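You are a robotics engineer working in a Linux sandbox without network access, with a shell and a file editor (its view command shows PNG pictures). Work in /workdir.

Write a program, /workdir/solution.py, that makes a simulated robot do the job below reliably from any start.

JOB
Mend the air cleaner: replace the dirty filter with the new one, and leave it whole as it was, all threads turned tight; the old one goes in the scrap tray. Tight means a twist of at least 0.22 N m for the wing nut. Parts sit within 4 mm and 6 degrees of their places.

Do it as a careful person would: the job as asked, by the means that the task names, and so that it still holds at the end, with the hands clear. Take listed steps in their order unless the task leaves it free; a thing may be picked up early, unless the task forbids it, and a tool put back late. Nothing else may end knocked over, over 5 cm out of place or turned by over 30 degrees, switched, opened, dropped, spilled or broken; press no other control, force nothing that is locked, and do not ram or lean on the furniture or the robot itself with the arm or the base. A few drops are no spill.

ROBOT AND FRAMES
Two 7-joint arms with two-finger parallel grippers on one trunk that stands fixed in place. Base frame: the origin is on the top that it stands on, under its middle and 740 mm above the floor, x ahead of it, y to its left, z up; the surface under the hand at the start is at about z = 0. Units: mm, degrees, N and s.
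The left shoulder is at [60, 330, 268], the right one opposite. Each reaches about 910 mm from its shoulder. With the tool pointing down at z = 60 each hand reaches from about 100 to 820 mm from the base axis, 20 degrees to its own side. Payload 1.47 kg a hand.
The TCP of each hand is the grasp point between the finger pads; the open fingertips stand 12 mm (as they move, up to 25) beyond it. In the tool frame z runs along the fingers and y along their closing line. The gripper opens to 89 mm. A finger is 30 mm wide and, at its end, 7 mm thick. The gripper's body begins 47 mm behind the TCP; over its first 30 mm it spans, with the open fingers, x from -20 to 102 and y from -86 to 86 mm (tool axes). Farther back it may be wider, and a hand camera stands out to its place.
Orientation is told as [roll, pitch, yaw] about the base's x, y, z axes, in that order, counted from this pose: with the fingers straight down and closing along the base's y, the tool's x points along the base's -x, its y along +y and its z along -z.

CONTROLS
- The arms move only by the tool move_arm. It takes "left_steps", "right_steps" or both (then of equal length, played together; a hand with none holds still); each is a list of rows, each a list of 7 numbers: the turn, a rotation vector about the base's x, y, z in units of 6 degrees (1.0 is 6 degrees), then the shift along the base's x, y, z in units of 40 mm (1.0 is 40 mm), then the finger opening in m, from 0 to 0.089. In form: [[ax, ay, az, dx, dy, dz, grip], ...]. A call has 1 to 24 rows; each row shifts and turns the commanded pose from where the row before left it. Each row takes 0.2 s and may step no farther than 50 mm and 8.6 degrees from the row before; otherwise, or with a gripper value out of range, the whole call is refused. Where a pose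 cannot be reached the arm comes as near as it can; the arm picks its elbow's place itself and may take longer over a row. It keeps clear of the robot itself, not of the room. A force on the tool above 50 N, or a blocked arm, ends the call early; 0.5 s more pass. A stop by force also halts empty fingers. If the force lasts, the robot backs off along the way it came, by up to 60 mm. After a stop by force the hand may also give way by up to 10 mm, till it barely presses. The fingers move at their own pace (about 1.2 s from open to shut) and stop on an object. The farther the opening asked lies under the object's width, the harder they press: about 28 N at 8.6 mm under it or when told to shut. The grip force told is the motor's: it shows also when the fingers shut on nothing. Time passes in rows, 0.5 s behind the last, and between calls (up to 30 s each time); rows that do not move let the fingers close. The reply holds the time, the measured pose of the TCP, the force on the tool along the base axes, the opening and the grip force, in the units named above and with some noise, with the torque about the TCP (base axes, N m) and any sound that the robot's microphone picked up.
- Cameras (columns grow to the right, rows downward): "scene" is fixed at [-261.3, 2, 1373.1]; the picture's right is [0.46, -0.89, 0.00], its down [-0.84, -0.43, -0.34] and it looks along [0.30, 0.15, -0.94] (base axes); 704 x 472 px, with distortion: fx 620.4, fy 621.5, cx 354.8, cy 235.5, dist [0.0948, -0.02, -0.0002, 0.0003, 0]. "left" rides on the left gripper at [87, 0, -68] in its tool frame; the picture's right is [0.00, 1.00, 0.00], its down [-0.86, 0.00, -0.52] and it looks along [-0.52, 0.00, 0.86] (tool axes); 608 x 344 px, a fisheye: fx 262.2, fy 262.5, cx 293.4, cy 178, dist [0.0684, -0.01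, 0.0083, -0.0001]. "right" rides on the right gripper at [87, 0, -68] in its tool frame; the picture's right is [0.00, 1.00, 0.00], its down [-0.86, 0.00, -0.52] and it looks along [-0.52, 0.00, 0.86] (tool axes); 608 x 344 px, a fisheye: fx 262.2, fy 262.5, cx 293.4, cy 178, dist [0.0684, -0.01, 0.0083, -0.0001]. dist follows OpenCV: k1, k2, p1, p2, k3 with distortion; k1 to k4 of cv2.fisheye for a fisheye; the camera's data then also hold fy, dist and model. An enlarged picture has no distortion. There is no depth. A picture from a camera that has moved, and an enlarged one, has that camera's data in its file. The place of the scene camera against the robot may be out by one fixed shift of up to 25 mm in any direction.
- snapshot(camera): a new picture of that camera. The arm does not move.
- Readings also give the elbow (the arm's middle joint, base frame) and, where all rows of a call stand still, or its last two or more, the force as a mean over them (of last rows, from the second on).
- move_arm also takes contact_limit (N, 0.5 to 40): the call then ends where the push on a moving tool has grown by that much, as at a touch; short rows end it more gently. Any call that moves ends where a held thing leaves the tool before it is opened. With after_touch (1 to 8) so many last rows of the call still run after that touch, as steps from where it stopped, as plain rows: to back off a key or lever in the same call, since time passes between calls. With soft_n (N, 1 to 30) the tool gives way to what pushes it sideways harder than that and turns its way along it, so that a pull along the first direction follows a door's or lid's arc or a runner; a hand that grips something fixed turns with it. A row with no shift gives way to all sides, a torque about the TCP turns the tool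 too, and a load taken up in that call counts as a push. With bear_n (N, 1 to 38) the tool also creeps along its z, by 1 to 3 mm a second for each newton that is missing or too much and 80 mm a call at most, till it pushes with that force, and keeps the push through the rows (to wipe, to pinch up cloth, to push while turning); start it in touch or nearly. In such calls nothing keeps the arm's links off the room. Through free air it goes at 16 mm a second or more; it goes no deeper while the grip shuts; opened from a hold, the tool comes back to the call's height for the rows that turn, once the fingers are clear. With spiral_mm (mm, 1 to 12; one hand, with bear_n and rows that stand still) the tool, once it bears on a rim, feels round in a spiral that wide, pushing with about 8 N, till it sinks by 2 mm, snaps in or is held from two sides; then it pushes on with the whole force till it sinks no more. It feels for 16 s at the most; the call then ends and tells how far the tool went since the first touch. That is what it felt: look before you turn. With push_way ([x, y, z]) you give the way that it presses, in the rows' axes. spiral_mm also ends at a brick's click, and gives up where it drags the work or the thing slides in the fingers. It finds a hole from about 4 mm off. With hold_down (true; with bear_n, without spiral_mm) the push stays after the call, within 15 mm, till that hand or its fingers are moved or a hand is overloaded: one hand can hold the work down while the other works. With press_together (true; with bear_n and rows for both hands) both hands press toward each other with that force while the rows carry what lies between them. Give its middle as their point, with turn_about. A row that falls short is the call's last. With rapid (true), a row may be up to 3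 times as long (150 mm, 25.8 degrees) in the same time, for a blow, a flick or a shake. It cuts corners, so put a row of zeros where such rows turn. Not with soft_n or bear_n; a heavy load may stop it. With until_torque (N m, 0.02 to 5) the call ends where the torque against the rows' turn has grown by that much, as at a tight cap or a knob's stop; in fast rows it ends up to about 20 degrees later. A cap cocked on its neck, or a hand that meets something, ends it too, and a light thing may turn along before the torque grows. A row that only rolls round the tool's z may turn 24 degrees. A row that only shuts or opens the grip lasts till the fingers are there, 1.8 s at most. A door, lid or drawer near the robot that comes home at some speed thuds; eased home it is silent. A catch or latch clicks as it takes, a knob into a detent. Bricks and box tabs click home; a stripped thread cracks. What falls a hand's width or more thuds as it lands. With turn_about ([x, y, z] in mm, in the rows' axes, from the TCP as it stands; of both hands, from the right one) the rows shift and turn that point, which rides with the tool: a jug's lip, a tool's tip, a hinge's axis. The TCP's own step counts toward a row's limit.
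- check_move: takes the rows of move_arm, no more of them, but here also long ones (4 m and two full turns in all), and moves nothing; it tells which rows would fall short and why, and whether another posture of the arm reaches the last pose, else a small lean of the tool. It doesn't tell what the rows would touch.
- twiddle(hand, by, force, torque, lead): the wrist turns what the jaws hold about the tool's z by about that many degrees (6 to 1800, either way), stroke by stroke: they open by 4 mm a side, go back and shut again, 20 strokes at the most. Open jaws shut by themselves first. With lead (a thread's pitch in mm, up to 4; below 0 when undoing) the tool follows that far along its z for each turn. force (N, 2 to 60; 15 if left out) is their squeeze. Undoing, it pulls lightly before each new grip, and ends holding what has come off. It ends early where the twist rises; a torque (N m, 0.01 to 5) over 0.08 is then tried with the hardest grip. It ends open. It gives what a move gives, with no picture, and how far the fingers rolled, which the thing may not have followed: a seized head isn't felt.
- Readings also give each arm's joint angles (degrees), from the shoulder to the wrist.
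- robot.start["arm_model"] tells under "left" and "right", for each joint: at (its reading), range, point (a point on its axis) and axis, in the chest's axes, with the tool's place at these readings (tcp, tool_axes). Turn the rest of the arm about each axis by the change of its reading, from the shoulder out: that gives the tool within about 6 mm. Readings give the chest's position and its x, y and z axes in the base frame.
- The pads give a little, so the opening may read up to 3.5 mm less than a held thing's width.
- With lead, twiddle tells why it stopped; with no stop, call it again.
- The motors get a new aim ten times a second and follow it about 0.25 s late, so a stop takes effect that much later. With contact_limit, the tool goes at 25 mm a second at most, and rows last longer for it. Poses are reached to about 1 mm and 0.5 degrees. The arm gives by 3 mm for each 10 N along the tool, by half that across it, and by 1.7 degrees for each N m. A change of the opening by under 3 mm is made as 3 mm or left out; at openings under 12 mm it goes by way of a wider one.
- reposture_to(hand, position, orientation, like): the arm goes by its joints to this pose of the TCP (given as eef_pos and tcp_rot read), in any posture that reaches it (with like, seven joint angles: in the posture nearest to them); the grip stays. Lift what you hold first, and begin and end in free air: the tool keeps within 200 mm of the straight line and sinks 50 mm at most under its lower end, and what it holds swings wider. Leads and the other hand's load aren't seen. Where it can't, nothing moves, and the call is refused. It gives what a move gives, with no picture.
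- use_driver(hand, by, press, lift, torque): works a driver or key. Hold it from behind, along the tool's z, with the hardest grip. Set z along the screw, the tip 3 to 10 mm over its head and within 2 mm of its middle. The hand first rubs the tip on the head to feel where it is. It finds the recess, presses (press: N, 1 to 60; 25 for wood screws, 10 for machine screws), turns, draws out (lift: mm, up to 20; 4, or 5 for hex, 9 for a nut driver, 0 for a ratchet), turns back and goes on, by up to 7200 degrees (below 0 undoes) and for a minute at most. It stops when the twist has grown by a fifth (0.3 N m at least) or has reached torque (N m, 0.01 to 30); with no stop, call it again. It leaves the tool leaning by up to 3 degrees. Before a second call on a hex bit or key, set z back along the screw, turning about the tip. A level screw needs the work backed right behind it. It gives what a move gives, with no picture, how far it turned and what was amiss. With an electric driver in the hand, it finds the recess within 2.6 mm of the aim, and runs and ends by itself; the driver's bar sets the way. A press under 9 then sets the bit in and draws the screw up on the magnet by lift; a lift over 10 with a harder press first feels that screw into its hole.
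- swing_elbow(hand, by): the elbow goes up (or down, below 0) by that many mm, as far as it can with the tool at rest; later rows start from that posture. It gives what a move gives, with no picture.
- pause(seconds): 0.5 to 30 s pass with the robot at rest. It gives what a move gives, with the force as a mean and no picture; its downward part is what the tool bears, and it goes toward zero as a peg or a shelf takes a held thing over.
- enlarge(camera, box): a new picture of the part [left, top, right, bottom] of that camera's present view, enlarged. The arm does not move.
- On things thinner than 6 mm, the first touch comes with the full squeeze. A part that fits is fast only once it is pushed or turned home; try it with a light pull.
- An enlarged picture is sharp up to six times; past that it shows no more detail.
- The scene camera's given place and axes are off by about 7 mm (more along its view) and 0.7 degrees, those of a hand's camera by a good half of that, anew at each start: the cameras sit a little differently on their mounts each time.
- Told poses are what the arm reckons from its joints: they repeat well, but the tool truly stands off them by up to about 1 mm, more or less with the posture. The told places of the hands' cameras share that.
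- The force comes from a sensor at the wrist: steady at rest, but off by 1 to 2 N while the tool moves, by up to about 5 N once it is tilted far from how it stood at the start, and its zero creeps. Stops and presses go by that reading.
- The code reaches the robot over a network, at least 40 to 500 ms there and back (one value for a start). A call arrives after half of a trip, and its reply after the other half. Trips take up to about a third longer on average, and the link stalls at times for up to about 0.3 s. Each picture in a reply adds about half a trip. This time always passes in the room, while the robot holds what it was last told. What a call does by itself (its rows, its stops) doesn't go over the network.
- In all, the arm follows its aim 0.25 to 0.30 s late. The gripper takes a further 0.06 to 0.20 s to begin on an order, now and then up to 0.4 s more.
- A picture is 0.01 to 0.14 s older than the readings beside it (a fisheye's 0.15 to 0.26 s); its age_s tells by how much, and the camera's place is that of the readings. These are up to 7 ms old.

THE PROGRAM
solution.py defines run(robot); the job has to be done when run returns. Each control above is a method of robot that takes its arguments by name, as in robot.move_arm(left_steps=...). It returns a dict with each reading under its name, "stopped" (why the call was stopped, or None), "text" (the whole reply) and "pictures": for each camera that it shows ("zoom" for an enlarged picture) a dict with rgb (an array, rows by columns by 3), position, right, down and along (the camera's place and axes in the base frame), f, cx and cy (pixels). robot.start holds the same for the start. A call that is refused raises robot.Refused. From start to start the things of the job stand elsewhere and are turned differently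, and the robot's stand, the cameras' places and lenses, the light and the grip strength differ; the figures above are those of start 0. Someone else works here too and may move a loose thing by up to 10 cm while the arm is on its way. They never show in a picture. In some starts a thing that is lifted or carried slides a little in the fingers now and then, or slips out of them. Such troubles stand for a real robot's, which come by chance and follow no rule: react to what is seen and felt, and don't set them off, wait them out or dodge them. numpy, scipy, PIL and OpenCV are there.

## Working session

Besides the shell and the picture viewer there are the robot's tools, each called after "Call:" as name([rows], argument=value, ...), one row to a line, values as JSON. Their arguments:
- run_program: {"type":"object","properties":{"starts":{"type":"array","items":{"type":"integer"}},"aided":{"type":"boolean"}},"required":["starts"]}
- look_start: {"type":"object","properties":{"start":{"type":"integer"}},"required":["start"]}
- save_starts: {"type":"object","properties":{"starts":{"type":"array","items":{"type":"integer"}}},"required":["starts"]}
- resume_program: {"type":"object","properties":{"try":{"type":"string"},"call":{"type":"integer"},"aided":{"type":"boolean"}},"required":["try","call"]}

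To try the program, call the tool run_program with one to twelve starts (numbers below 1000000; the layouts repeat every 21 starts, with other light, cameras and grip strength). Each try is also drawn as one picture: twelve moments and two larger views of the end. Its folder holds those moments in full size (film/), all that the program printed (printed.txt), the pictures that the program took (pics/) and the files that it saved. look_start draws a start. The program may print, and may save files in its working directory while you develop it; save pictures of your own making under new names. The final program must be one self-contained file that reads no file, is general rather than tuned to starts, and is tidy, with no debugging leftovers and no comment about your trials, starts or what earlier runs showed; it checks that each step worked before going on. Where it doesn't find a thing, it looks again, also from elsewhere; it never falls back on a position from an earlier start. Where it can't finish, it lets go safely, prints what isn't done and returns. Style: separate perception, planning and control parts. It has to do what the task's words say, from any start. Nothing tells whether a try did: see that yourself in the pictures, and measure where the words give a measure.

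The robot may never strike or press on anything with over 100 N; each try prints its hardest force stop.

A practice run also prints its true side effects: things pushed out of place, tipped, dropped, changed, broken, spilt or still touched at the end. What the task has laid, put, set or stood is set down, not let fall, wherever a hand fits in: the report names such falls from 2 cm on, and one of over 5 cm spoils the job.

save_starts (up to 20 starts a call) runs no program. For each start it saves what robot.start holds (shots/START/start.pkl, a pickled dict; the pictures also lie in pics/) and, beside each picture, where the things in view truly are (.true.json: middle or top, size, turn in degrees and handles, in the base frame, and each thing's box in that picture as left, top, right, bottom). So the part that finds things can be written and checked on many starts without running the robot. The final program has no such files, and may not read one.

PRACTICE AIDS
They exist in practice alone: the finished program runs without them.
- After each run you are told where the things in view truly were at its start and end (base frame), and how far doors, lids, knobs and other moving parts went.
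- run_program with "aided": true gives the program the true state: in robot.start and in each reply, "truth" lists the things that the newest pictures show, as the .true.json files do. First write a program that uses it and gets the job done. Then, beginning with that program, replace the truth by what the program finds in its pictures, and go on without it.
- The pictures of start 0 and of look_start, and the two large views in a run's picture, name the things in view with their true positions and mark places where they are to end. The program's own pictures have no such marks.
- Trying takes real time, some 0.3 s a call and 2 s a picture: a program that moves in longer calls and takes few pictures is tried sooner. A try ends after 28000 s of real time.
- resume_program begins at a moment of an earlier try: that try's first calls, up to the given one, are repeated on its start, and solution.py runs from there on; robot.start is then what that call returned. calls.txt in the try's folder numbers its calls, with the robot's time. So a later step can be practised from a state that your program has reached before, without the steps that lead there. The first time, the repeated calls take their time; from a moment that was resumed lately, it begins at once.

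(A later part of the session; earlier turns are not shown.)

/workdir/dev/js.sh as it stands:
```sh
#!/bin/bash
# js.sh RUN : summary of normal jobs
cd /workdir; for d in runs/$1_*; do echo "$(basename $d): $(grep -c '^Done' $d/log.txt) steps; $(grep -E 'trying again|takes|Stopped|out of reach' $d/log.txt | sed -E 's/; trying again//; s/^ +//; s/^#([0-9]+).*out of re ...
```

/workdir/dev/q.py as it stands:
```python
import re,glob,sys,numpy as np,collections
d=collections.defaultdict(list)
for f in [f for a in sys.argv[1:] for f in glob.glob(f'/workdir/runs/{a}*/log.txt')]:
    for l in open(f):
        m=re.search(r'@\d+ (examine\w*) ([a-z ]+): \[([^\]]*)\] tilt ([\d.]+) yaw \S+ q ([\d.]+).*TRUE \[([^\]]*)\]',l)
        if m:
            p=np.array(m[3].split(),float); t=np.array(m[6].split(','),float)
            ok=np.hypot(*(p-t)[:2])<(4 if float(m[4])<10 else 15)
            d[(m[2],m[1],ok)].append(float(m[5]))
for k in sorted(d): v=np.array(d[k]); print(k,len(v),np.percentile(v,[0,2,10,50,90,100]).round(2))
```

Call:
run_program(starts=[19,20,21,22,23,24,25,26,27,28,29,13], aided=true)

```text
start 19: the program ran to its end; ended at 960 s after 557 calls; force stops 0; side effects: none; picture: runs/033_start19/film.png
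truly, at the start (base frame, mm): new filter middle [208.0, 470.0, 25.0], turned -137.0 degrees; air cleaner lid middle [157.0, 170.0, 71.0], turned -90.0 degrees; sealing washer middle [157.0, 170.0, 91.0], turned -90.0 degrees; wing nut middle [157.0, 170.0, 107.0], turned -90.0 degrees; cleaner scrap top [217.0, -110.0, 4.0], turned -90.0 degrees; air cleaner leaflet middle [510.0, 67.0, 133.0], turned -96.0 degrees; scrap tray middle [217.0, -110.0, 20.0], turned -90.0 degrees
truly, at the end (base frame, mm): new filter middle [156.0, 170.0, 40.0], turned 117.0 degrees; air cleaner lid middle [158.0, 170.0, 70.0], turned -160.0 degrees; sealing washer middle [157.0, 170.0, 90.0], turned -60.0 degrees; wing nut middle [157.0, 170.0, 107.0], turned -9.0 degrees; dirty filter middle [218.0, -110.0, 29.0], turned -100.0 degrees; cleaner scrap top [217.0, -110.0, 4.0], turned -90.0 degrees

start 20: the program ran to its end; ended at 1084 s after 541 calls; force stops 0; side effects: none; picture: runs/033_start20/film.png
truly, at the start (base frame, mm): new filter middle [270.0, 377.0, 25.0], turned -49.0 degrees; air cleaner lid middle [157.0, 170.0, 71.0], turned -90.0 degrees; sealing washer middle [157.0, 170.0, 91.0], turned -90.0 degrees; wing nut middle [157.0, 170.0, 107.0], turned -90.0 degrees; cleaner scrap top [217.0, -110.0, 4.0], turned -90.0 degrees; air cleaner leaflet middle [526.0, 161.0, 133.0], turned -92.0 degrees; scrap tray middle [217.0, -110.0, 20.0], turned -90.0 degrees
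truly, at the end (base frame, mm): new filter middle [158.0, 170.0, 40.0], turned -127.0 degrees; air cleaner lid middle [158.0, 170.0, 70.0], turned -161.0 degrees; sealing washer middle [157.0, 170.0, 90.0], turned -105.0 degrees; wing nut middle [157.0, 170.0, 107.0], turned -17.0 degrees; dirty filter middle [218.0, -109.0, 29.0], turned 100.0 degrees; cleaner scrap top [217.0, -110.0, 4.0], turned -90.0 degrees

start 21: the program ran to its end; ended at 905 s after 534 calls; force stops 0; side effects: none; picture: runs/033_start21/film.png
truly, at the start (base frame, mm): new filter middle [114.0, 497.0, 25.0], turned -4.0 degrees; air cleaner lid middle [157.0, 170.0, 71.0], turned -90.0 degrees; sealing washer middle [157.0, 170.0, 91.0], turned -90.0 degrees; wing nut middle [157.0, 170.0, 107.0], turned -90.0 degrees; cleaner scrap top [217.0, -110.0, 4.0], turned -90.0 degrees; air cleaner leaflet middle [510.0, 110.0, 133.0], turned -88.0 degrees; scrap tray middle [217.0, -110.0, 20.0], turned -90.0 degrees
truly, at the end (base frame, mm): new filter middle [157.0, 169.0, 40.0], turned -134.0 degrees; air cleaner lid middle [158.0, 170.0, 70.0], turned -171.0 degrees; sealing washer middle [157.0, 170.0, 90.0], turned -91.0 degrees; wing nut middle [157.0, 170.0, 107.0], turned -6.0 degrees; dirty filter middle [218.0, -112.0, 29.0], turned -100.0 degrees; cleaner scrap top [217.0, -110.0, 4.0], turned -90.0 degrees

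start 22: the program ran to its end; ended at 1077 s after 543 calls; force stops 0; side effects: none; picture: runs/033_start22/film.png
truly, at the start (base frame, mm): new filter middle [212.0, 502.0, 25.0], turned -59.0 degrees; air cleaner lid middle [157.0, 170.0, 71.0], turned -90.0 degrees; sealing washer middle [157.0, 170.0, 91.0], turned -90.0 degrees; wing nut middle [157.0, 170.0, 107.0], turned -90.0 degrees; cleaner scrap top [217.0, -110.0, 4.0], turned -90.0 degrees; air cleaner leaflet middle [462.0, 106.0, 133.0], turned -94.0 degrees; scrap tray middle [217.0, -110.0, 20.0], turned -90.0 degrees
truly, at the end (base frame, mm): new filter middle [157.0, 169.0, 40.0], turned 179.0 degrees; air cleaner lid middle [157.0, 170.0, 70.0], turned -170.0 degrees; sealing washer middle [156.0, 171.0, 90.0], turned -120.0 degrees; wing nut middle [157.0, 170.0, 107.0], turned 177.0 degrees; dirty filter middle [218.0, -110.0, 29.0], turned -137.0 degrees; cleaner scrap top [217.0, -110.0, 4.0], turned -90.0 degrees

start 23: the program ran to its end; ended at 1002 s after 554 calls; force stops 0; side effects: none; picture: runs/033_start23/film.png
truly, at the start (base frame, mm): new filter middle [293.0, 447.0, 25.0], turned 75.0 degrees; air cleaner lid middle [157.0, 170.0, 71.0], turned -90.0 degrees; sealing washer middle [157.0, 170.0, 91.0], turned -90.0 degrees; wing nut middle [157.0, 170.0, 107.0], turned -90.0 degrees; cleaner scrap top [217.0, -110.0, 4.0], turned -90.0 degrees; air cleaner leaflet middle [510.0, 285.0, 133.0], turned -91.0 degrees; scrap tray middle [217.0, -110.0, 20.0], turned -90.0 degrees
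truly, at the end (base frame, mm): new filter middle [157.0, 169.0, 40.0], turned -13.0 degrees; air cleaner lid middle [156.0, 170.0, 70.0], turned -171.0 degrees; sealing washer middle [157.0, 170.0, 90.0], turned -90.0 degrees; wing nut middle [157.0, 170.0, 107.0], turned -24.0 degrees; dirty filter middle [217.0, -110.0, 29.0], turned -112.0 degrees; cleaner scrap top [217.0, -110.0, 4.0], turned -90.0 degrees

start 24: the program ran to its end; ended at 976 s after 556 calls; force stops 0; side effects: none; picture: runs/033_start24/film.png
truly, at the start (base frame, mm): new filter middle [237.0, 457.0, 25.0], turned 104.0 degrees; air cleaner lid middle [157.0, 170.0, 71.0], turned -90.0 degrees; sealing washer middle [157.0, 170.0, 91.0], turned -90.0 degrees; wing nut middle [157.0, 170.0, 107.0], turned -90.0 degrees; cleaner scrap top [217.0, -110.0, 4.0], turned -90.0 degrees; air cleaner leaflet middle [464.0, 213.0, 133.0], turned -95.0 degrees; scrap tray middle [217.0, -110.0, 20.0], turned -90.0 degrees
truly, at the end (base frame, mm): new filter middle [156.0, 169.0, 40.0], turned -2.0 degrees; air cleaner lid middle [157.0, 170.0, 70.0], turned -152.0 degrees; sealing washer middle [157.0, 170.0, 90.0], turned -92.0 degrees; wing nut middle [157.0, 170.0, 107.0], turned 28.0 degrees; dirty filter middle [217.0, -110.0, 29.0], turned -100.0 degrees; cleaner scrap top [217.0, -110.0, 4.0], turned -90.0 degrees

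start 25: the program ran to its end; ended at 1048 s after 612 calls; force stops 0; side effects: none; picture: runs/033_start25/film.png
truly, at the start (base frame, mm): new filter middle [255.0, 440.0, 25.0], turned -24.0 degrees; air cleaner lid middle [157.0, 170.0, 71.0], turned -90.0 degrees; sealing washer middle [157.0, 170.0, 91.0], turned -90.0 degrees; wing nut middle [157.0, 170.0, 107.0], turned -90.0 degrees; cleaner scrap top [217.0, -110.0, 4.0], turned -90.0 degrees; air cleaner leaflet middle [461.0, 58.0, 133.0], turned -94.0 degrees; scrap tray middle [217.0, -110.0, 20.0], turned -90.0 degrees
truly, at the end (base frame, mm): new filter middle [156.0, 171.0, 40.0], turned -126.0 degrees; air cleaner lid middle [158.0, 171.0, 70.0], turned 180.0 degrees; sealing washer middle [156.0, 170.0, 90.0], turned -133.0 degrees; wing nut middle [157.0, 170.0, 107.0], turned -20.0 degrees; dirty filter middle [217.0, -108.0, 29.0], turned -135.0 degrees; cleaner scrap top [217.0, -110.0, 4.0], turned -90.0 degrees

start 26: the program ran to its end; ended at 1111 s after 556 calls; force stops 0; side effects: none; picture: runs/033_start26/film.png
truly, at the start (base frame, mm): new filter middle [247.0, 454.0, 25.0], turned 68.0 degrees; air cleaner lid middle [157.0, 170.0, 71.0], turned -90.0 degrees; sealing washer middle [157.0, 170.0, 91.0], turned -90.0 degrees; wing nut middle [157.0, 170.0, 107.0], turned -90.0 degrees; cleaner scrap top [217.0, -110.0, 4.0], turned -90.0 degrees; air cleaner leaflet middle [462.0, 49.0, 133.0], turned -83.0 degrees; scrap tray middle [217.0, -110.0, 20.0], turned -90.0 degrees
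truly, at the end (base frame, mm): new filter middle [156.0, 170.0, 40.0], turned -38.0 degrees; air cleaner lid middle [158.0, 170.0, 70.0], turned -158.0 degrees; sealing washer middle [157.0, 171.0, 90.0], turned -122.0 degrees; wing nut middle [157.0, 170.0, 107.0], turned 4.0 degrees; dirty filter middle [218.0, -109.0, 29.0], turned -166.0 degrees; cleaner scrap top [217.0, -110.0, 4.0], turned -90.0 degrees

start 27: the program ran to its end; ended at 1012 s after 536 calls; force stops 0; side effects: none; picture: runs/033_start27/film.png
truly, at the start (base frame, mm): new filter middle [364.0, 445.0, 25.0], turned 121.0 degrees; air cleaner lid middle [157.0, 170.0, 71.0], turned -90.0 degrees; sealing washer middle [157.0, 170.0, 91.0], turned -90.0 degrees; wing nut middle [157.0, 170.0, 107.0], turned -90.0 degrees; cleaner scrap top [217.0, -110.0, 4.0], turned -90.0 degrees; air cleaner leaflet middle [519.0, 96.0, 133.0], turned -91.0 degrees; scrap tray middle [217.0, -110.0, 20.0], turned -90.0 degrees
truly, at the end (base frame, mm): new filter middle [157.0, 169.0, 40.0], turned 32.0 degrees; air cleaner lid middle [157.0, 169.0, 70.0], turned -165.0 degrees; sealing washer middle [156.0, 170.0, 90.0], turned -88.0 degrees; wing nut middle [157.0, 170.0, 107.0], turned -7.0 degrees; dirty filter middle [217.0, -111.0, 29.0], turned -162.0 degrees; cleaner scrap top [217.0, -110.0, 4.0], turned -90.0 degrees

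start 28: the program ran to its end; ended at 1099 s after 546 calls; force stops 0; side effects: none; picture: runs/033_start28/film.png
truly, at the start (base frame, mm): new filter middle [171.0, 553.0, 25.0], turned -50.0 degrees; air cleaner lid middle [157.0, 170.0, 71.0], turned -90.0 degrees; sealing washer middle [157.0, 170.0, 91.0], turned -90.0 degrees; wing nut middle [157.0, 170.0, 107.0], turned -90.0 degrees; cleaner scrap top [217.0, -110.0, 4.0], turned -90.0 degrees; air cleaner leaflet middle [505.0, 228.0, 133.0], turned -88.0 degrees; scrap tray middle [217.0, -110.0, 20.0], turned -90.0 degrees
truly, at the end (base frame, mm): new filter middle [157.0, 171.0, 40.0], turned -178.0 degrees; air cleaner lid middle [157.0, 170.0, 70.0], turned -172.0 degrees; sealing washer middle [157.0, 170.0, 90.0], turned -4.0 degrees; wing nut middle [157.0, 170.0, 107.0], turned 171.0 degrees; dirty filter middle [218.0, -109.0, 29.0], turned -160.0 degrees; cleaner scrap top [217.0, -110.0, 4.0], turned -90.0 degrees

start 29: the program ran to its end; ended at 1065 s after 537 calls; force stops 0; side effects: none; picture: runs/033_start29/film.png
truly, at the start (base frame, mm): new filter middle [253.0, 545.0, 25.0], turned -73.0 degrees; air cleaner lid middle [157.0, 170.0, 71.0], turned -90.0 degrees; sealing washer middle [157.0, 170.0, 91.0], turned -90.0 degrees; wing nut middle [157.0, 170.0, 107.0], turned -90.0 degrees; cleaner scrap top [217.0, -110.0, 4.0], turned -90.0 degrees; air cleaner leaflet middle [493.0, 260.0, 133.0], turned -89.0 degrees; scrap tray middle [217.0, -110.0, 20.0], turned -90.0 degrees
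truly, at the end (base frame, mm): new filter middle [157.0, 169.0, 40.0], turned 171.0 degrees; air cleaner lid middle [157.0, 171.0, 70.0], turned -167.0 degrees; sealing washer middle [157.0, 171.0, 90.0], turned -113.0 degrees; wing nut middle [157.0, 170.0, 107.0], turned -5.0 degrees; dirty filter middle [216.0, -110.0, 29.0], turned -106.0 degrees; cleaner scrap top [217.0, -110.0, 4.0], turned -90.0 degrees

start 13: the program ran to its end; ended at 1038 s after 561 calls; force stops 0; side effects: none; picture: runs/033_start13/film.png
truly, at the start (base frame, mm): new filter middle [230.0, 465.0, 25.0], turned -79.0 degrees; air cleaner lid middle [157.0, 170.0, 71.0], turned -90.0 degrees; sealing washer middle [157.0, 170.0, 91.0], turned -90.0 degrees; wing nut middle [157.0, 170.0, 107.0], turned -90.0 degrees; cleaner scrap top [217.0, -110.0, 4.0], turned -90.0 degrees; air cleaner leaflet middle [464.0, 257.0, 133.0], turned -100.0 degrees; scrap tray middle [217.0, -110.0, 20.0], turned -90.0 degrees
truly, at the end (base frame, mm): new filter middle [156.0, 170.0, 40.0], turned 167.0 degrees; air cleaner lid middle [156.0, 171.0, 70.0], turned -155.0 degrees; sealing washer middle [156.0, 170.0, 90.0], turned -83.0 degrees; wing nut middle [157.0, 170.0, 107.0], turned -22.0 degrees; dirty filter middle [217.0, -110.0, 29.0], turned -107.0 degrees; cleaner scrap top [217.0, -110.0, 4.0], turned -90.0 degrees
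```

```bash
cd /workdir; dev/js.sh 033; python3 dev/q.py 033
```

```text
033_start13: 16 steps; the wing nut takes 0.49 N m;
033_start19: 16 steps; the wing nut takes 0.55 N m;
033_start20: 16 steps; the wing nut takes 0.59 N m;
033_start21: 16 steps; the wing nut takes 0.55 N m;
033_start22: 16 steps; the fingers met something on their way round the lid;the wing nut takes 0.53 N m;
033_start23: 16 steps; the wing nut takes 0.48 N m;
033_start24: 16 steps; the fingers did not shut on the lid as they should;the wing nut takes 0.54 N m;
033_start25: 16 steps; the right hand was stopped on its way;the wing nut takes 0.51 N m;
033_start26: 16 steps; the wing nut takes 0.47 N m;
033_start27: 16 steps; the wing nut takes 0.53 N m;
033_start28: 16 steps; the wing nut takes 0.57 N m;
033_start29: 16 steps; the wing nut takes 0.46 N m;
('dirty filter', 'examine', np.True_) 24 [0.76 0.76 0.77 0.82 0.84 0.87]
('dirty filter', 'examine_held', np.True_) 12 [0.57 0.57 0.59 0.71 0.81 0.85]
('lid', 'examine', np.False_) 2 [0.08 0.08 0.09 0.15 0.21 0.22]
('lid', 'examine', np.True_) 63 [0.69 0.71 0.75 0.8  0.83 0.85]
('lid', 'examine_held', np.True_) 24 [0.71 0.71 0.73 0.75 0.8  0.82]
('new filter', 'examine', np.False_) 8 [0.71 0.71 0.72 0.74 0.77 0.77]
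('new filter', 'examine', np.True_) 46 [0.7  0.71 0.73 0.8  0.84 0.86]
('new filter', 'examine_held', np.True_) 13 [0.66 0.66 0.67 0.72 0.8  0.82]
('scrap tray', 'examine', np.True_) 24 [0.86 0.86 0.87 0.92 0.95 0.95]
('washer', 'examine', np.True_) 49 [0.68 0.69 0.7  0.74 0.8  0.81]
('washer', 'examine_held', np.True_) 28 [0.54 0.57 0.61 0.64 0.68 0.7 ]
('wing nut', 'examine', np.False_) 1 [0.29 0.29 0.29 0.29 0.29 0.29]
('wing nut', 'examine', np.True_) 84 [0.61 0.61 0.64 0.74 0.8  0.84]
('wing nut', 'examine_held', np.True_) 24 [0.66 0.66 0.68 0.72 0.79 0.81]
```

```bash
cd /workdir; ls; ls dev runs | head -100; wc -l src/*.py; cat dev/mk.sh
```

```text
dev
pics
runs
shots
solution.py
src
start0
dev:
ba.py
ba2.py
ba3.pkl
ba3.py
ba4.py
ba5.py
cam.py
ds.sh
dt.sh
e1.py
e10.py
e11.py
e12.py
e13.py
e14.py
e15.py
e16.py
e2.py
e3.py
e4.py
e5.py
e6.py
e7.py
e8.py
e9.py
ed.py
hooks.py
hough.py
js.sh
kin.py
lg.sh
lib0.py
m.py
mk.sh
q.py
scenes0.png
scenes1.png
scenes2.png
scenes3.png
t.py
t1.py
t2.py
t3.py
t4.py
t5.py
t6.py
t7.py
t8.py
t9.py
tab.py
v.png
v1.png
v2.png
v3.png
v4.png
x1.py
x2.py
x3.py
x4.py

runs:
003_start0
004_start0
005_start0
006_start0
007_start0
008_start0
009_start0
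010_start0
011_start0
012_start0
013_start0
014_start0
015_start0
016_start0
017_start0
018_start0
019_start0
020_start0
021_start0
021_start1
022_start0
022_start1
023_start1
023_start2
023_start3
023_start4
023_start5
023_start6
024_start10
024_start11
024_start12
024_start13
024_start14
024_start15
024_start16
024_start17
024_start18
024_start7
  108 src/a_geometry.py
  148 src/b_shapes.py
  349 src/c_vision.py
  256 src/d_planning.py
  184 src/e_control.py
  252 src/f_skills.py
  283 src/g_job.py
 1580 total
#!/bin/bash
cd /workdir; cat src/*.py > solution.py; [ "$1" = final ] || cat dev/hooks.py >> solution.py; [ -n "$2" ] && cat $2 >> solution.py; python3 -c "import solution" && wc -l solution.py
```

```bash
cd /workdir; cat src/a_geometry.py src/b_shapes.py src/c_vision.py
```

```text
"""Change the filter of an air cleaner with a two-armed robot.

The right hand undoes the wing nut, lays nut, washer and lid on the table and puts the
dirty filter in the scrap tray.  The left hand seats the new filter.  The right hand then
rebuilds the cleaner and tightens the nut.  Every part is found with the hand cameras just
before it is taken, watched while it is carried and measured again once it is let go.

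Units are mm, degrees, N and N m; places are in the robot's base frame.
"""
import itertools
from contextlib import suppress

import cv2
import numpy as np
from scipy.optimize import least_squares
from scipy.spatial.transform import Rotation

# ======================================================================================
# Geometry
# ======================================================================================

UP = np.array([0.0, 0.0, 1.0])
FINGERS_DOWN = np.diag([-1.0, 1.0, -1.0])


def turn(vector):
    """Rotation matrix of a rotation vector in degrees."""
    return Rotation.from_rotvec(np.asarray(vector, float), degrees=True).as_matrix()


def turn_vector(matrix):
    return Rotation.from_matrix(matrix).as_rotvec(degrees=True)


def turn_between(a, b):
    """The shortest rotation that takes unit vector a to unit vector b."""
    axis = np.cross(a, b)
    sine = np.linalg.norm(axis)
    return turn(axis / max(sine, 1e-9) * np.degrees(np.arctan2(sine, a @ b)))


def wrap(angle, period=360.0):
    return (angle + period / 2) % period - period / 2


def heading(vector):
    return np.degrees(np.arctan2(vector[1], vector[0]))


def toward(angle):
    return np.array([np.cos(np.radians(angle)), np.sin(np.radians(angle)), 0.0])


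def apart(a, b):
    """Distance between two places as seen from above."""
    return float(np.hypot(a[0] - b[0], a[1] - b[1]))


class Pose:
    """A rigid placement: position p and rotation matrix r."""

    def __init__(self, p, r=np.eye(3)):
        self.p, self.r = np.array(p, float), np.array(r, float)

    def __matmul__(self, other):
        return Pose(self.apply(other.p), self.r @ other.r)

    def apply(self, points):
        return np.asarray(points, float) @ self.r.T + self.p

    def local(self, points):
        return (np.asarray(points, float) - self.p) @ self.r

    def inverse(self):
        return Pose(-self.p @ self.r, self.r.T)

    def nudged(self, step):
        """Shifted by step[:3] and turned about its own origin by step[3:]."""
        return Pose(self.p + step[:3], turn(step[3:]) @ self.r)

    def raised(self, height):
        return Pose(self.p + height * UP, self.r)

    def at_height(self, z):
        return self.raised(z - self.p[2])

    @property
    def axis(self):
        return self.r[:, 2]

    @property
    def yaw(self):
        """The heading of x once the tilt is taken out."""
        return heading(turn_between(self.axis, UP) @ self.r[:, 0])

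    @property
    def tilt(self):
        return float(np.degrees(np.arccos(np.clip(self.r[2, 2], -1, 1))))


def upright(place, yaw=0.0):
    return Pose(place, turn(yaw * UP))


def tool_down(place, yaw):
    return Pose(place, turn(yaw * UP) @ FINGERS_DOWN)


# ======================================================================================
# Perception: what the things look like
# ======================================================================================

class Shape:
    """A thing in its own frame, with the origin under its middle.

    lines are its sharp edges, skin is a cloud of points over its surface, and solid tells
    which points it hides.  colour bounds log(red/green) and log(green/blue) at the patch
    points, counted from the table's colour so that the light and the camera's cast drop
    out.  period is the turn after which it looks the same, or None if it is round.  falls
    lists the ways it may lie after a fall, each as a tilt about x and a roll about its own z.
    """

    def __init__(self, name, lines, skin, solid=None, patch=None, colour=None, period=None, falls=()):
        self.name, self.skin, self.solid = name, skin, solid
        self.patch, self.colour, self.period = patch, colour, period
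        self.attitudes = [turn(yaw * UP) for yaw in np.arange(0, period or 15, 15)]
        for tilt, roll in falls:
            count = 24 if period else int(24 * np.sin(np.radians(tilt))) + 1
            self.attitudes += [turn(yaw * UP) @ turn([tilt, 0, 0]) @ turn(roll * UP)
                               for yaw in np.arange(0, 360, 360 / count)]
        spacing = sum(length_along(line)[-1] for line in lines) / 600
        points, ahead = (np.vstack([spread(line, spacing, 24, lead) for line in lines]) for lead in (0.01, 0.02))
        self.points, self.tangents = points, (ahead - points) / 0.01
        self.radius = float(np.hypot(points[:, 0], points[:, 1]).max())
        self.height = float(points[:, 2].max())
        self.small = self.radius < 30

    def middle(self, pose):
        return pose.apply(UP * self.height / 2)

    def lowest(self, pose):
        return pose.apply(self.skin)[:, 2].min()


def length_along(line):
    return np.r_[0, np.cumsum(np.linalg.norm(np.diff(line, axis=0), axis=1))]


def spread(line, spacing, least=2, lead=0.0):
    """Points at even steps along a polyline."""
    along = length_along(line)
    marks = np.linspace(0, along[-1], max(int(along[-1] / spacing), least), endpoint=False) + lead
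    return np.column_stack([np.interp(marks, along, column) for column in np.transpose(line)])


def ring(radius, z, count=180):
    angles = np.linspace(0, 2 * np.pi, count + 1)
    return np.column_stack([radius * np.cos(angles), radius * np.sin(angles), np.full(count + 1, z)])


def grid(half, step, first=(1, 0, 0), second=(0, 1, 0)):
    """Points that fill a square, or a box of half sizes (a, b), spanned by two directions."""
    a, b = (np.arange(-(size // step), size // step + 1) * step for size in np.broadcast_to(half, 2))
    return (a[:, None, None] * np.asarray(first, float) + b[:, None] * np.asarray(second, float)).reshape(-1, 3)


def region(polygon, per_mm=5):
    """A test of whether points (a, b) lie in a polygon of the positive quadrant."""
    corners = np.round(np.array(polygon) * per_mm).astype(np.int32) + 1
    mask = np.zeros(corners.max(axis=0)[::-1] + 2, np.uint8)
    mask = cv2.erode(cv2.fillPoly(mask, [corners], 1), np.ones((3, 3), np.uint8)) > 0

    def inside(a, b):
        rows = np.clip(b * per_mm + 1.5, 0, mask.shape[0] - 1).astype(int)
        return mask[rows, np.clip(a * per_mm + 1.5, 0, mask.shape[1] - 1).astype(int)]
    return inside


def lathe(profile):
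    """The skin and the solid of a body turned from a closed profile of (radius, height)."""
    inside = region(profile)
    circles = [*profile, *spread([*profile, profile[0]], 4)]
    skin = np.vstack([ring(radius, z, int(1.6 * radius) + 4) for radius, z in circles])
    return skin, lambda p: inside(np.hypot(p[..., 0], p[..., 1]), p[..., 2])


def make_pan():
    profile = [(0, 0), (0, STUD_TOP), (3, STUD_TOP), (3, 25), (42.5, 25), (42.5, 15), (92.5, 15), (92.5, 59),
               (95.5, 59), (95.5, 0)]
    return Shape("pan", [ring(92.5, 59), ring(95.5, 59)], *lathe(profile))


def make_filter(name, colour):
    rings = [ring(r, z) for r, z in ((70, 50), (47.5, 50), (70, 46), (47.5, 46), (70, 0))]
    return Shape(name, rings, *lathe([(47.5, 0), (70, 0), (70, 50), (47.5, 50)]), ring(59, 50, 16), colour,
                 falls=[(tilt, 0) for tilt in range(11, 60, 11)])


def make_lid():
    edges = [(4, 31), (22, 31), (24, 29), (77.2, 14), (96.8, 13), (99.8, 9.5), (99.8, 0)]
    profile = edges[:3] + [(24, 13), (96.8, 13), (99.8, 9.5), (99.8, 0), (4, 0)]
    return Shape("lid", [ring(r, z) for r, z in edges], *lathe(profile), ring(60, 14, 16),
                 ((-0.5, -0.1), (-0.7, -0.18)), falls=[(tilt, 0) for tilt in range(9, 50, 9)])


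def make_washer():
    edges = [(3.5, 7.4), (5, 9), (13.75, 8.7), (13.9, 0)]
    profile = [(3.5, 0), (3.5, 7.4), (5, 9), (13.5, 9), (13.9, 8.4), (13.9, 0)]
    return Shape("washer", [ring(r, z) for r, z in edges], *lathe(profile), ring(9.5, 9, 8),
                 ((0.3, 2.0), (-0.2, 0.5)), falls=[(25, 0), (50, 0), (90, 0)])


def make_nut():
    """The wings stand along x."""
    wing = np.array([(7.6, 2.7), (12, 3.4), (22.2, 11.9), (22.7, 13), (22.75, 21.6), (21, 23.8),
                     (15.2, 23.9), (6, 11.8)])
    lines = [ring(3.3, 12), ring(7.5, 12), ring(7.8, 0.3)]
    for side in (-1, 1):
        lines += [np.column_stack([side * wing[:, 0], np.full(len(wing), y), wing[:, 1]]) for y in (-1.9, 1.9)]
    in_wing, (_, in_hub) = region(wing), lathe([(3.35, 0), (7.7, 0), (7.5, 12), (3.35, 12)])

    def solid(p):
        return in_hub(p) | (np.abs(p[..., 1]) < 1.8) & in_wing(np.abs(p[..., 0]), p[..., 2])
    return Shape("wing nut", lines, np.vstack([spread(line, 2) for line in lines]), solid, period=180,
                 falls=[(90, 0), (113, 0), (33, 90)])


def make_tray():
    corner = ring(15, 40, 40)
    rim = np.vstack([corner[10 * k:10 * k + 11] + toward(45 + 90 * k) * 90 * np.sqrt(2) for k in range(4)])
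    outline = np.vstack([rim, rim[:1]])
    skin = np.vstack([spread(outline, 3), spread(outline * [0.96, 0.96, 1], 3), grid(96, 4) + TRAY_FLOOR * UP])
    return Shape("scrap tray", [outline], skin, None, rim[::3] * [0.88, 0.88, 0.6],
                 ((0.25, 2.0), (-0.6, 0.0)), period=90)


def make_leaflet():
    """A card folded like a roof; the printed side looks along -x."""
    face = np.array([(-96, -210, 0), (-96, 210, 0), (53, 210, 263), (53, -210, 263), (-96, -210, 0)], float)
    skin = grid((96, 212), 4)
    skin[:, 2] = np.interp(skin[:, 0], [-96, 53, 96], [0, 263, 0])
    border = [(149 * k - 96, y, 263 * k) for k in (0.05, 0.35, 0.65) for y in (-195, -100, 0, 100, 195)]
    return Shape("leaflet", [face], skin, None, np.array(border), ((-0.4, -0.05), (-0.6, -0.12)), period=360)


STUD_TOP = 105.0
TRAY_FLOOR = 4.0
NEW_FILTER = make_filter("new filter", ((0.3, 2.0), (0.1, 3.0)))
DIRTY_FILTER = make_filter("dirty filter", ((-0.12, 0.28), (-0.3, 0.25)))
PAN, LID, WASHER, NUT = make_pan(), make_lid(), make_washer(), make_nut()
TRAY, LEAFLET = make_tray(), make_leaflet()

# Height of each part's underside in the whole cleaner.
SEAT = {NEW_FILTER: 15.0, DIRTY_FILTER: 15.0, LID: 55.2, WASHER: 86.0, NUT: 94.9}


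# ======================================================================================
# Perception: pictures and model fitting
# ======================================================================================

def fingertip_reach(gap):
    """How far the fingertips stand beyond the TCP at an opening."""
    return float(np.interp(gap, [0, 20, 40, 60, 89], [24.3, 25.2, 24.1, 21.1, 12.0]))


class Lens:
    """The mapping from a camera's own frame to a picture's pixels."""

    def __init__(self, picture):
        self.focal = np.array([picture["f"], picture.get("fy", picture["f"])])
        self.centre = np.array([picture["cx"], picture["cy"]])
        self.fisheye = picture["dist"] if picture.get("model") == "fisheye" else None
        self.size = np.array(np.shape(picture["rgb"])[1::-1])

    def project(self, local):
        if self.fisheye is None:
            return self.centre + self.focal * local[..., :2] / np.maximum(local[..., 2:], 1e-3)
        off_axis = np.maximum(np.hypot(local[..., 0], local[..., 1]), 1e-9)
        angle = np.minimum(np.arctan2(off_axis, local[..., 2]), 1.5)
        bent = angle * np.polyval([*self.fisheye[::-1], 1.0], angle ** 2)
        return self.centre + self.focal * local[..., :2] * (bent / off_axis)[..., None]

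    def shows(self, pixels):
        inside = np.all((pixels > 3) & (pixels < self.size - 4), axis=-1)
        if self.fisheye is not None:
            inside &= np.linalg.norm((pixels - self.centre) / self.focal, axis=-1) < 1.1
        return inside


def told_pose(picture):
    axes = np.column_stack([picture["right"], picture["down"], picture["along"]])
    return Pose(picture["position"], Rotation.from_matrix(axes).as_matrix())


class Camera:
    """A hand camera with what is learned about it: its error on the mount, the table's colour."""

    def __init__(self, picture, tool):
        self.lens, self.mount = Lens(picture), tool.inverse() @ told_pose(picture)
        self.correction = Pose(np.zeros(3))
        self.calibrated = False
        self.table_colour = np.array([0.2, 0.35])

    @property
    def height_errors(self):
        """By how much things may seem too high or too low."""
        return (0,) if self.calibrated else range(-30, 31, 6)

    def box_around(self, point, half, tool):
        """The part of the picture that shows half mm round a point, or None if that is most of it."""
        local = (tool @ self.mount @ self.correction).local(point)
        radius = max(self.lens.focal[0] * np.arctan(half / np.linalg.norm(local)), 45)
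        if radius > 150:
            return None
        middle = np.clip(self.lens.project(local), radius, self.lens.size - 1 - radius)
        return [int(edge) for edge in (*middle - radius, *middle + radius)]

    def learn_table_colour(self, views):
        """Take the middle one of the wooden tones in the views."""
        chroma = np.vstack([view.chroma[::3, ::3].reshape(-1, 2) for view in views])
        wooden = np.all((chroma > [0.0, 0.2]) & (chroma < [0.45, 0.65]), axis=1)
        if wooden.mean() > 0.03:
            self.table_colour = np.median(chroma[wooden], axis=0)

    def calibrate(self, shape, guess, views):
        """Find the error on the mount from views of a level thing at a known height.

        Gives the thing's pose, or None and no change if the views do not agree on one.
        """
        before, step = self.correction, np.zeros(6)
        sightings = [examine(shape, guess, view, 45) for view in views]
        for _ in range(3):
            seen = [view.pose.local(sighting.pose.p) for view, sighting in zip(views, sightings)]

            def misses(unknowns):
                correction, place = Pose(np.zeros(3)).nudged(unknowns[:6]), [*unknowns[6:], guess.p[2]]
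                gaps = [(view.told @ correction).apply(point) - place for view, point in zip(views, seen)]
                return np.r_[np.ravel(gaps), 0.2 * unknowns[:6] / [5, 5, 10, 0.5, 0.5, 0.5]]
            solution = least_squares(misses, np.r_[step, guess.p[:2]])
            step, guess = solution.x[:6], upright([*solution.x[6:], guess.p[2]])
            self.correction = Pose(np.zeros(3)).nudged(step)
            sightings = [fit(shape, guess, view, LEVEL) for view in views]
        self.calibrated = all(sighting.quality > SURE and np.linalg.norm(sighting.pose.p - guess.p) < 1.5
                              for sighting in sightings)
        if not self.calibrated:
            self.correction = before
        return guess if self.calibrated else None


class View:
    """A picture, with the camera and the hand as they stood when it was taken."""

    DIRECTIONS = 8
    SIGHT_STEPS = np.r_[0.8:12:0.8, 12:60:2, 60:200:5]

    def __init__(self, picture, camera, tool, gap):
        self.camera, self.tool, self.gap = camera, tool, gap
        self.lens, self.told = Lens(picture), told_pose(picture)
        rgb = cv2.GaussianBlur(np.asarray(picture["rgb"], np.float32), (0, 0), 1.0)
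        self.image = 150 * ((rgb + 4) / np.percentile(rgb + 4, 70)) ** 0.7
        self.chroma = -np.diff(np.log(rgb + 4), axis=2)
        self._edge_distance = None

    @property
    def pose(self):
        return self.told @ self.camera.correction

    def project(self, points):
        return self.lens.project(self.pose.local(points))

    def pixels_per_mm(self, point):
        return self.lens.focal[0] / np.linalg.norm(point - self.pose.p)

    def index(self, pixels):
        cells = np.clip(pixels + 0.5, 0, self.lens.size - 1).astype(int)
        return cells[..., 1], cells[..., 0]

    def has_colour(self, points, bounds):
        pixels = self.project(points)
        chroma = self.chroma[self.index(pixels)] - self.camera.table_colour
        low, high = np.transpose(bounds)
        return np.all((chroma > low) & (chroma < high), axis=-1) & self.lens.shows(pixels)

    def in_fingers(self, points):
        x, y, z = np.moveaxis(self.tool.local(points), -1, 0)
        behind_pad = np.abs(y) - self.gap / 2
        return ((np.abs(x) < 16) & (z < fingertip_reach(self.gap) + 0.5)
                & (behind_pad > -0.3) & (behind_pad < 10 + 0.4 * np.maximum(25 - z, 0)))

    def visible_edges(self, shape, pose, fingers=True):
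        """The edge points of a placed shape that the camera can see, and their directions."""
        points = pose.apply(shape.points)
        sight = self.pose.p - points
        sight /= np.linalg.norm(sight, axis=1, keepdims=True)
        rays = points[:, None] + sight[:, None] * self.SIGHT_STEPS[:, None]
        hidden = shape.solid(pose.local(rays)) if shape.solid else np.zeros(rays.shape[:2], bool)
        if fingers:
            hidden |= self.in_fingers(rays)
        seen = ~hidden.any(axis=1)
        return shape.points[seen], shape.tangents[seen]

    def outline(self, points, tangents):
        """Pixels of edge points and the unit normals of the edges there."""
        pixels = self.project(points)
        normals = (self.project(points + 0.1 * tangents) - pixels)[..., ::-1] * [1, -1]
        return pixels, normals / np.maximum(np.linalg.norm(normals, axis=-1, keepdims=True), 1e-9)

    def edges_near(self, pixels, normals, sigma):
        """For each pixel, the way along its normal to the nearby edges and how sure that is."""
        span = np.arange(-int(2.5 * sigma + 3), int(2.5 * sigma + 4), dtype=float)
        profiles = 0
        for aside in (-1.5, 0, 1.5):
            start = pixels + aside * normals[:, ::-1] * [1, -1]
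            across = (start[:, None] + span[:, None] * normals[:, None]).astype(np.float32)
            profiles = profiles + cv2.remap(self.image, across, None, cv2.INTER_LINEAR,
                                            borderMode=cv2.BORDER_REPLICATE) / 3
        slope = np.linalg.norm(profiles[:, 2:] - profiles[:, :-2], axis=-1) / 2
        before, here, after = slope[:, :-2], slope[:, 1:-1], slope[:, 2:]
        peak = (here > before) & (here >= after)
        offsets = span[2:-2] + peak * 0.5 * (before - after) / np.minimum(before - 2 * here + after, -1e-6)
        votes = peak * here ** 2 / (here ** 2 + 9.0) * np.exp(-0.5 * (offsets / sigma) ** 2)
        total = votes.sum(axis=1) * self.lens.shows(pixels)
        return (votes * offsets).sum(axis=1) / (votes.sum(axis=1) + 1e-9), total

    def edge_distance(self, pixels, normals):
        """Pixels from each point to the nearest edge that runs about the same way."""
        if self._edge_distance is None:
            across, down = (cv2.Sobel(self.image, -1, *order) for order in ((1, 0), (0, 1)))
            strongest = np.argmax(across ** 2 + down ** 2, axis=2)[..., None]
            across, down = (np.take_along_axis(g, strongest, 2)[..., 0] for g in (across, down))
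            edges = cv2.Canny(across.astype(np.int16), down.astype(np.int16), 16, 32, L2gradient=True) > 0
            way = np.degrees(np.arctan2(down, across))
            self._edge_distance = np.stack([
                cv2.distanceTransform(np.uint8(~(edges & (np.abs(wrap(way - angle, 180)) < 22))), cv2.DIST_L2, 3)
                for angle in np.arange(0, 180, 180 / self.DIRECTIONS)])
        direction = np.round(np.arctan2(normals[..., 1], normals[..., 0]) / np.pi * self.DIRECTIONS)
        return self._edge_distance[(direction.astype(int) % self.DIRECTIONS, *self.index(pixels))]


class Sighting:
    """A fitted pose; quality is the share of the shape's visible edges that the picture bears out."""

    def __init__(self, pose, quality):
        self.pose, self.quality = pose, quality


# How far a fit may move a pose: shift along x, y, z and turn about x, y, z.
RESTING = np.array([30, 30, 0.02, 0.02, 0.02, 30])
LEVEL = np.array([30, 30, 30, 0.02, 0.02, 30])
FREE = np.array([30, 30, 30, 15, 15, 15])
ON_SOMETHING = np.array([30, 30, 1, 3, 3, 15])

# Qualities from which a sighting is worth a closer look, is believed, and needs no bettering.
LIKELY, SURE, GOOD = 0.3, 0.45, 0.6


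def borne_out(hits, normals):
    """The share of edge points that are hits; edges of all directions must add to it, so no stripes pass."""
    def breadth(weights):
        x, y = normals[..., 0], normals[..., 1]
        return (weights * x * x).sum(-1) * (weights * y * y).sum(-1) - (weights * x * y).sum(-1) ** 2
    return np.sqrt(np.maximum(breadth(hits), 0) / np.maximum(breadth(1), 1e-9))


def fit(shape, pose, view, freedom, reach=4.0):
    """Pull a shape onto the picture's edges, from a pose that is right to about reach pixels."""
    step, quality = np.zeros(6), 0.0
    for round_, sigma in enumerate(np.r_[np.geomspace(max(reach, 1.5), 1.3, 9), 1.3, 1.3]):
        now = pose.nudged(step)
        if round_ % 4 == 0:
            points, tangents = view.visible_edges(shape, now)
            if len(points) < 20:
                break
        pixels, normals = view.outline(now.apply(points), tangents @ now.r.T)
        offsets, votes = view.edges_near(pixels, normals, sigma)
        quality = borne_out(np.minimum(votes, 1), normals) / max(view.lens.shows(pixels).mean(), 0.7)
        slopes = np.column_stack([
            ((view.project(pose.nudged(step + 0.01 * unit).apply(points)) - pixels) * normals).sum(axis=1) / 0.01
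            for unit in np.eye(6)])
        weighted = slopes.T * (votes / (votes + 0.25)) / (2 * sigma) ** 2
        step += np.linalg.solve(weighted @ slopes + np.diag(freedom ** -2.0),
                                weighted @ offsets - step / freedom ** 2)
    found = pose.nudged(step)
    return Sighting(found, quality * colour_share(shape, view, found.apply))


def colour_share(shape, view, place):
    """A factor up to 1 for how well the colour fits; place puts the patch points in the room."""
    if shape.colour is None:
        return 1.0
    return np.clip(view.has_colour(place(shape.patch), shape.colour).mean(axis=-1) / 0.5, 0.1, 1)


def search(shape, view, placings, step, freedom, keep=5):
    """Try each (pose, shifts step mm apart), fit the likeliest; gives sightings, best first."""
    guesses = []
    for pose, shifts in placings:
        shifts = shifts[view.lens.shows(view.project(shape.middle(pose) + shifts))]
        if not len(shifts):
            continue
        centre = Pose(pose.p + shifts.mean(axis=0), pose.r)
        points, tangents = view.visible_edges(shape, centre, fingers=False)
        pick = np.linspace(0, len(points) - 1, 70).astype(int)
        pixels, normals = view.outline(pose.apply(points[pick]) + shifts[:, None], tangents[pick] @ pose.r.T)
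        slack = max(step * view.pixels_per_mm(centre.p), 2.5)
        hits = np.clip(1 - view.edge_distance(pixels, normals) / slack, 0, 1)
        scores = borne_out(np.where(view.lens.shows(pixels), hits, 0.1), normals)
        scores *= colour_share(shape, view, lambda patch: pose.apply(patch) + shifts[:, None])
        for _ in range(3):
            best = int(np.argmax(scores))
            guesses.append((scores[best], Pose(pose.p + shifts[best], pose.r), slack))
            scores[np.linalg.norm(shifts - shifts[best], axis=1) < 2.5 * step] = -1
    guesses.sort(key=lambda guess: -guess[0])
    return best_first(fit(shape, pose, view, freedom, slack) for _, pose, slack in guesses[:keep])


def best_first(sightings):
    return sorted(sightings, key=lambda sighting: -sighting.quality)


def polish(shape, sighting, view):
    """Shake a poor fit loose from the wrong edges."""
    random, scale = np.random.default_rng(0), np.r_[[0.05 * shape.radius + 0.5] * 3, 5, 5, 5]
    for _ in range(25):
        if sighting.quality > GOOD:
            break
        shaken = fit(shape, sighting.pose.nudged(random.normal(size=6) * scale), view, FREE, 9)
        sighting = best_first([sighting, shaken])[0]
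    return sighting


def turned(shape, pose, step):
    """The pose turned about its own axis in steps, through all that the shape can show."""
    return [pose @ upright(np.zeros(3), yaw) for yaw in np.arange(0, shape.period or step, step)]


def level_if_it_fits(shape, sighting, view):
    """Fit tilt and height too, and keep the tilt only where the picture insists on it."""
    free = polish(shape, fit(shape, sighting.pose, view, FREE, 5), view)
    starts = (shape.middle(free.pose) - UP * shape.height / 2, sighting.pose.p)
    level = best_first(fit(shape, upright(start, free.pose.yaw), view, LEVEL) for start in starts)[0]
    insists = free.pose.tilt > (4 if shape.small else 1.5) and free.quality > level.quality + 0.05
    return free if insists else level


def slid_onto(pose, view, point, normal, most=3.0):
    """The pose moved along the line of sight, where a picture is least sure, onto a plane close by."""
    sight = (pose.p - view.pose.p) / np.linalg.norm(pose.p - view.pose.p)
    way = normal @ (point - pose.p) / (normal @ sight)
    return Pose(pose.p + way * sight, pose.r) if abs(way) < most else pose


def examine(shape, guess, view, half=14):
    """The best sighting of a thing that lies within half mm of a guess."""
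    step = max(shape.radius / 30, 1.5)
    placings = [(pose.raised(height), grid(half, step))
                for pose in turned(shape, guess, 10) for height in view.camera.height_errors]
    sightings = search(shape, view, placings, step, LEVEL if guess.tilt < 4 else FREE)
    return level_if_it_fits(shape, sightings[0], view) if sightings else Sighting(guess, 0.0)


def examine_held(shape, guess, view):
    """The best sighting of a thing in the fingers, where it may have slid or swung between the pads."""
    across, closing, along = view.tool.r.T
    pads = view.tool.apply(15 * UP)
    swings = [Pose(pads + turn(angle * closing) @ (guess.p - pads), turn(angle * closing) @ guess.r)
              for angle in (0, -10, 10, -20, 20)]
    sightings = search(shape, view, [(pose, grid(12, 1.5, across, along)) for pose in swings], 1.5, FREE)
    best = level_if_it_fits(shape, best_first([fit(shape, guess, view, FREE, 6), *sightings])[0], view)
    if shape.small:
        best.pose = slid_onto(best.pose, view, guess.p, across)
    return best


def sweep(shape, view, spot, reliefs):
    """Sightings, best first, of a thing that may lie any way round on one of some reliefs near a spot."""
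    step = 3 if shape.small else 5
    places, placings = grid(125, step) + spot * [1, 1, 0], []
    for attitude, relief in itertools.product(shape.attitudes, reliefs):
        pose = Pose(-attitude @ UP * shape.height / 2, attitude)
        feet = pose.apply(shape.skin[::len(shape.skin) // 150 + 1])
        heights = (relief(feet + places[:, None]) - feet[:, 2]).max(axis=1)
        stays = heights < (relief(places) + 0.5 * shape.radius + 9 if shape.small else 1.5 * STUD_TOP)
        placings.append((pose, (places + heights[:, None] * UP)[stays]))
    distinct = []
    for sighting in search(shape, view, placings, step, ON_SOMETHING, keep=40):
        if len(distinct) < 3 and all(apart(sighting.pose.p, other.pose.p) > 25 for other in distinct):
            distinct.append(sighting)
    if not shape.small:
        distinct = [level_if_it_fits(shape, sighting, view) for sighting in distinct]
    return best_first(distinct)


def survey_for(shape, views, z, step, yaws=(0,)):
    """Sightings of a thing that stands at height z anywhere before the robot, rated by all the views."""
    placings = [(upright([0, 0, z], yaw), grid((290, 520), step) + [320, 170, 0]) for yaw in yaws]
    freedom = RESTING if views[0].camera.calibrated else LEVEL
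    sightings = [sighting for view in views for sighting in search(shape, view, placings, step, freedom)[:2]]
    for sighting in sightings:
        qualities = [fit(shape, sighting.pose, view, freedom, 6).quality for view in views
                     if view.lens.shows(view.project(sighting.pose.apply(shape.points))).mean() > 0.6]
        sighting.quality = sum(qualities) / (len(qualities) + 0.4)
    return best_first(sighting for sighting in sightings if sighting.quality > LIKELY)
```

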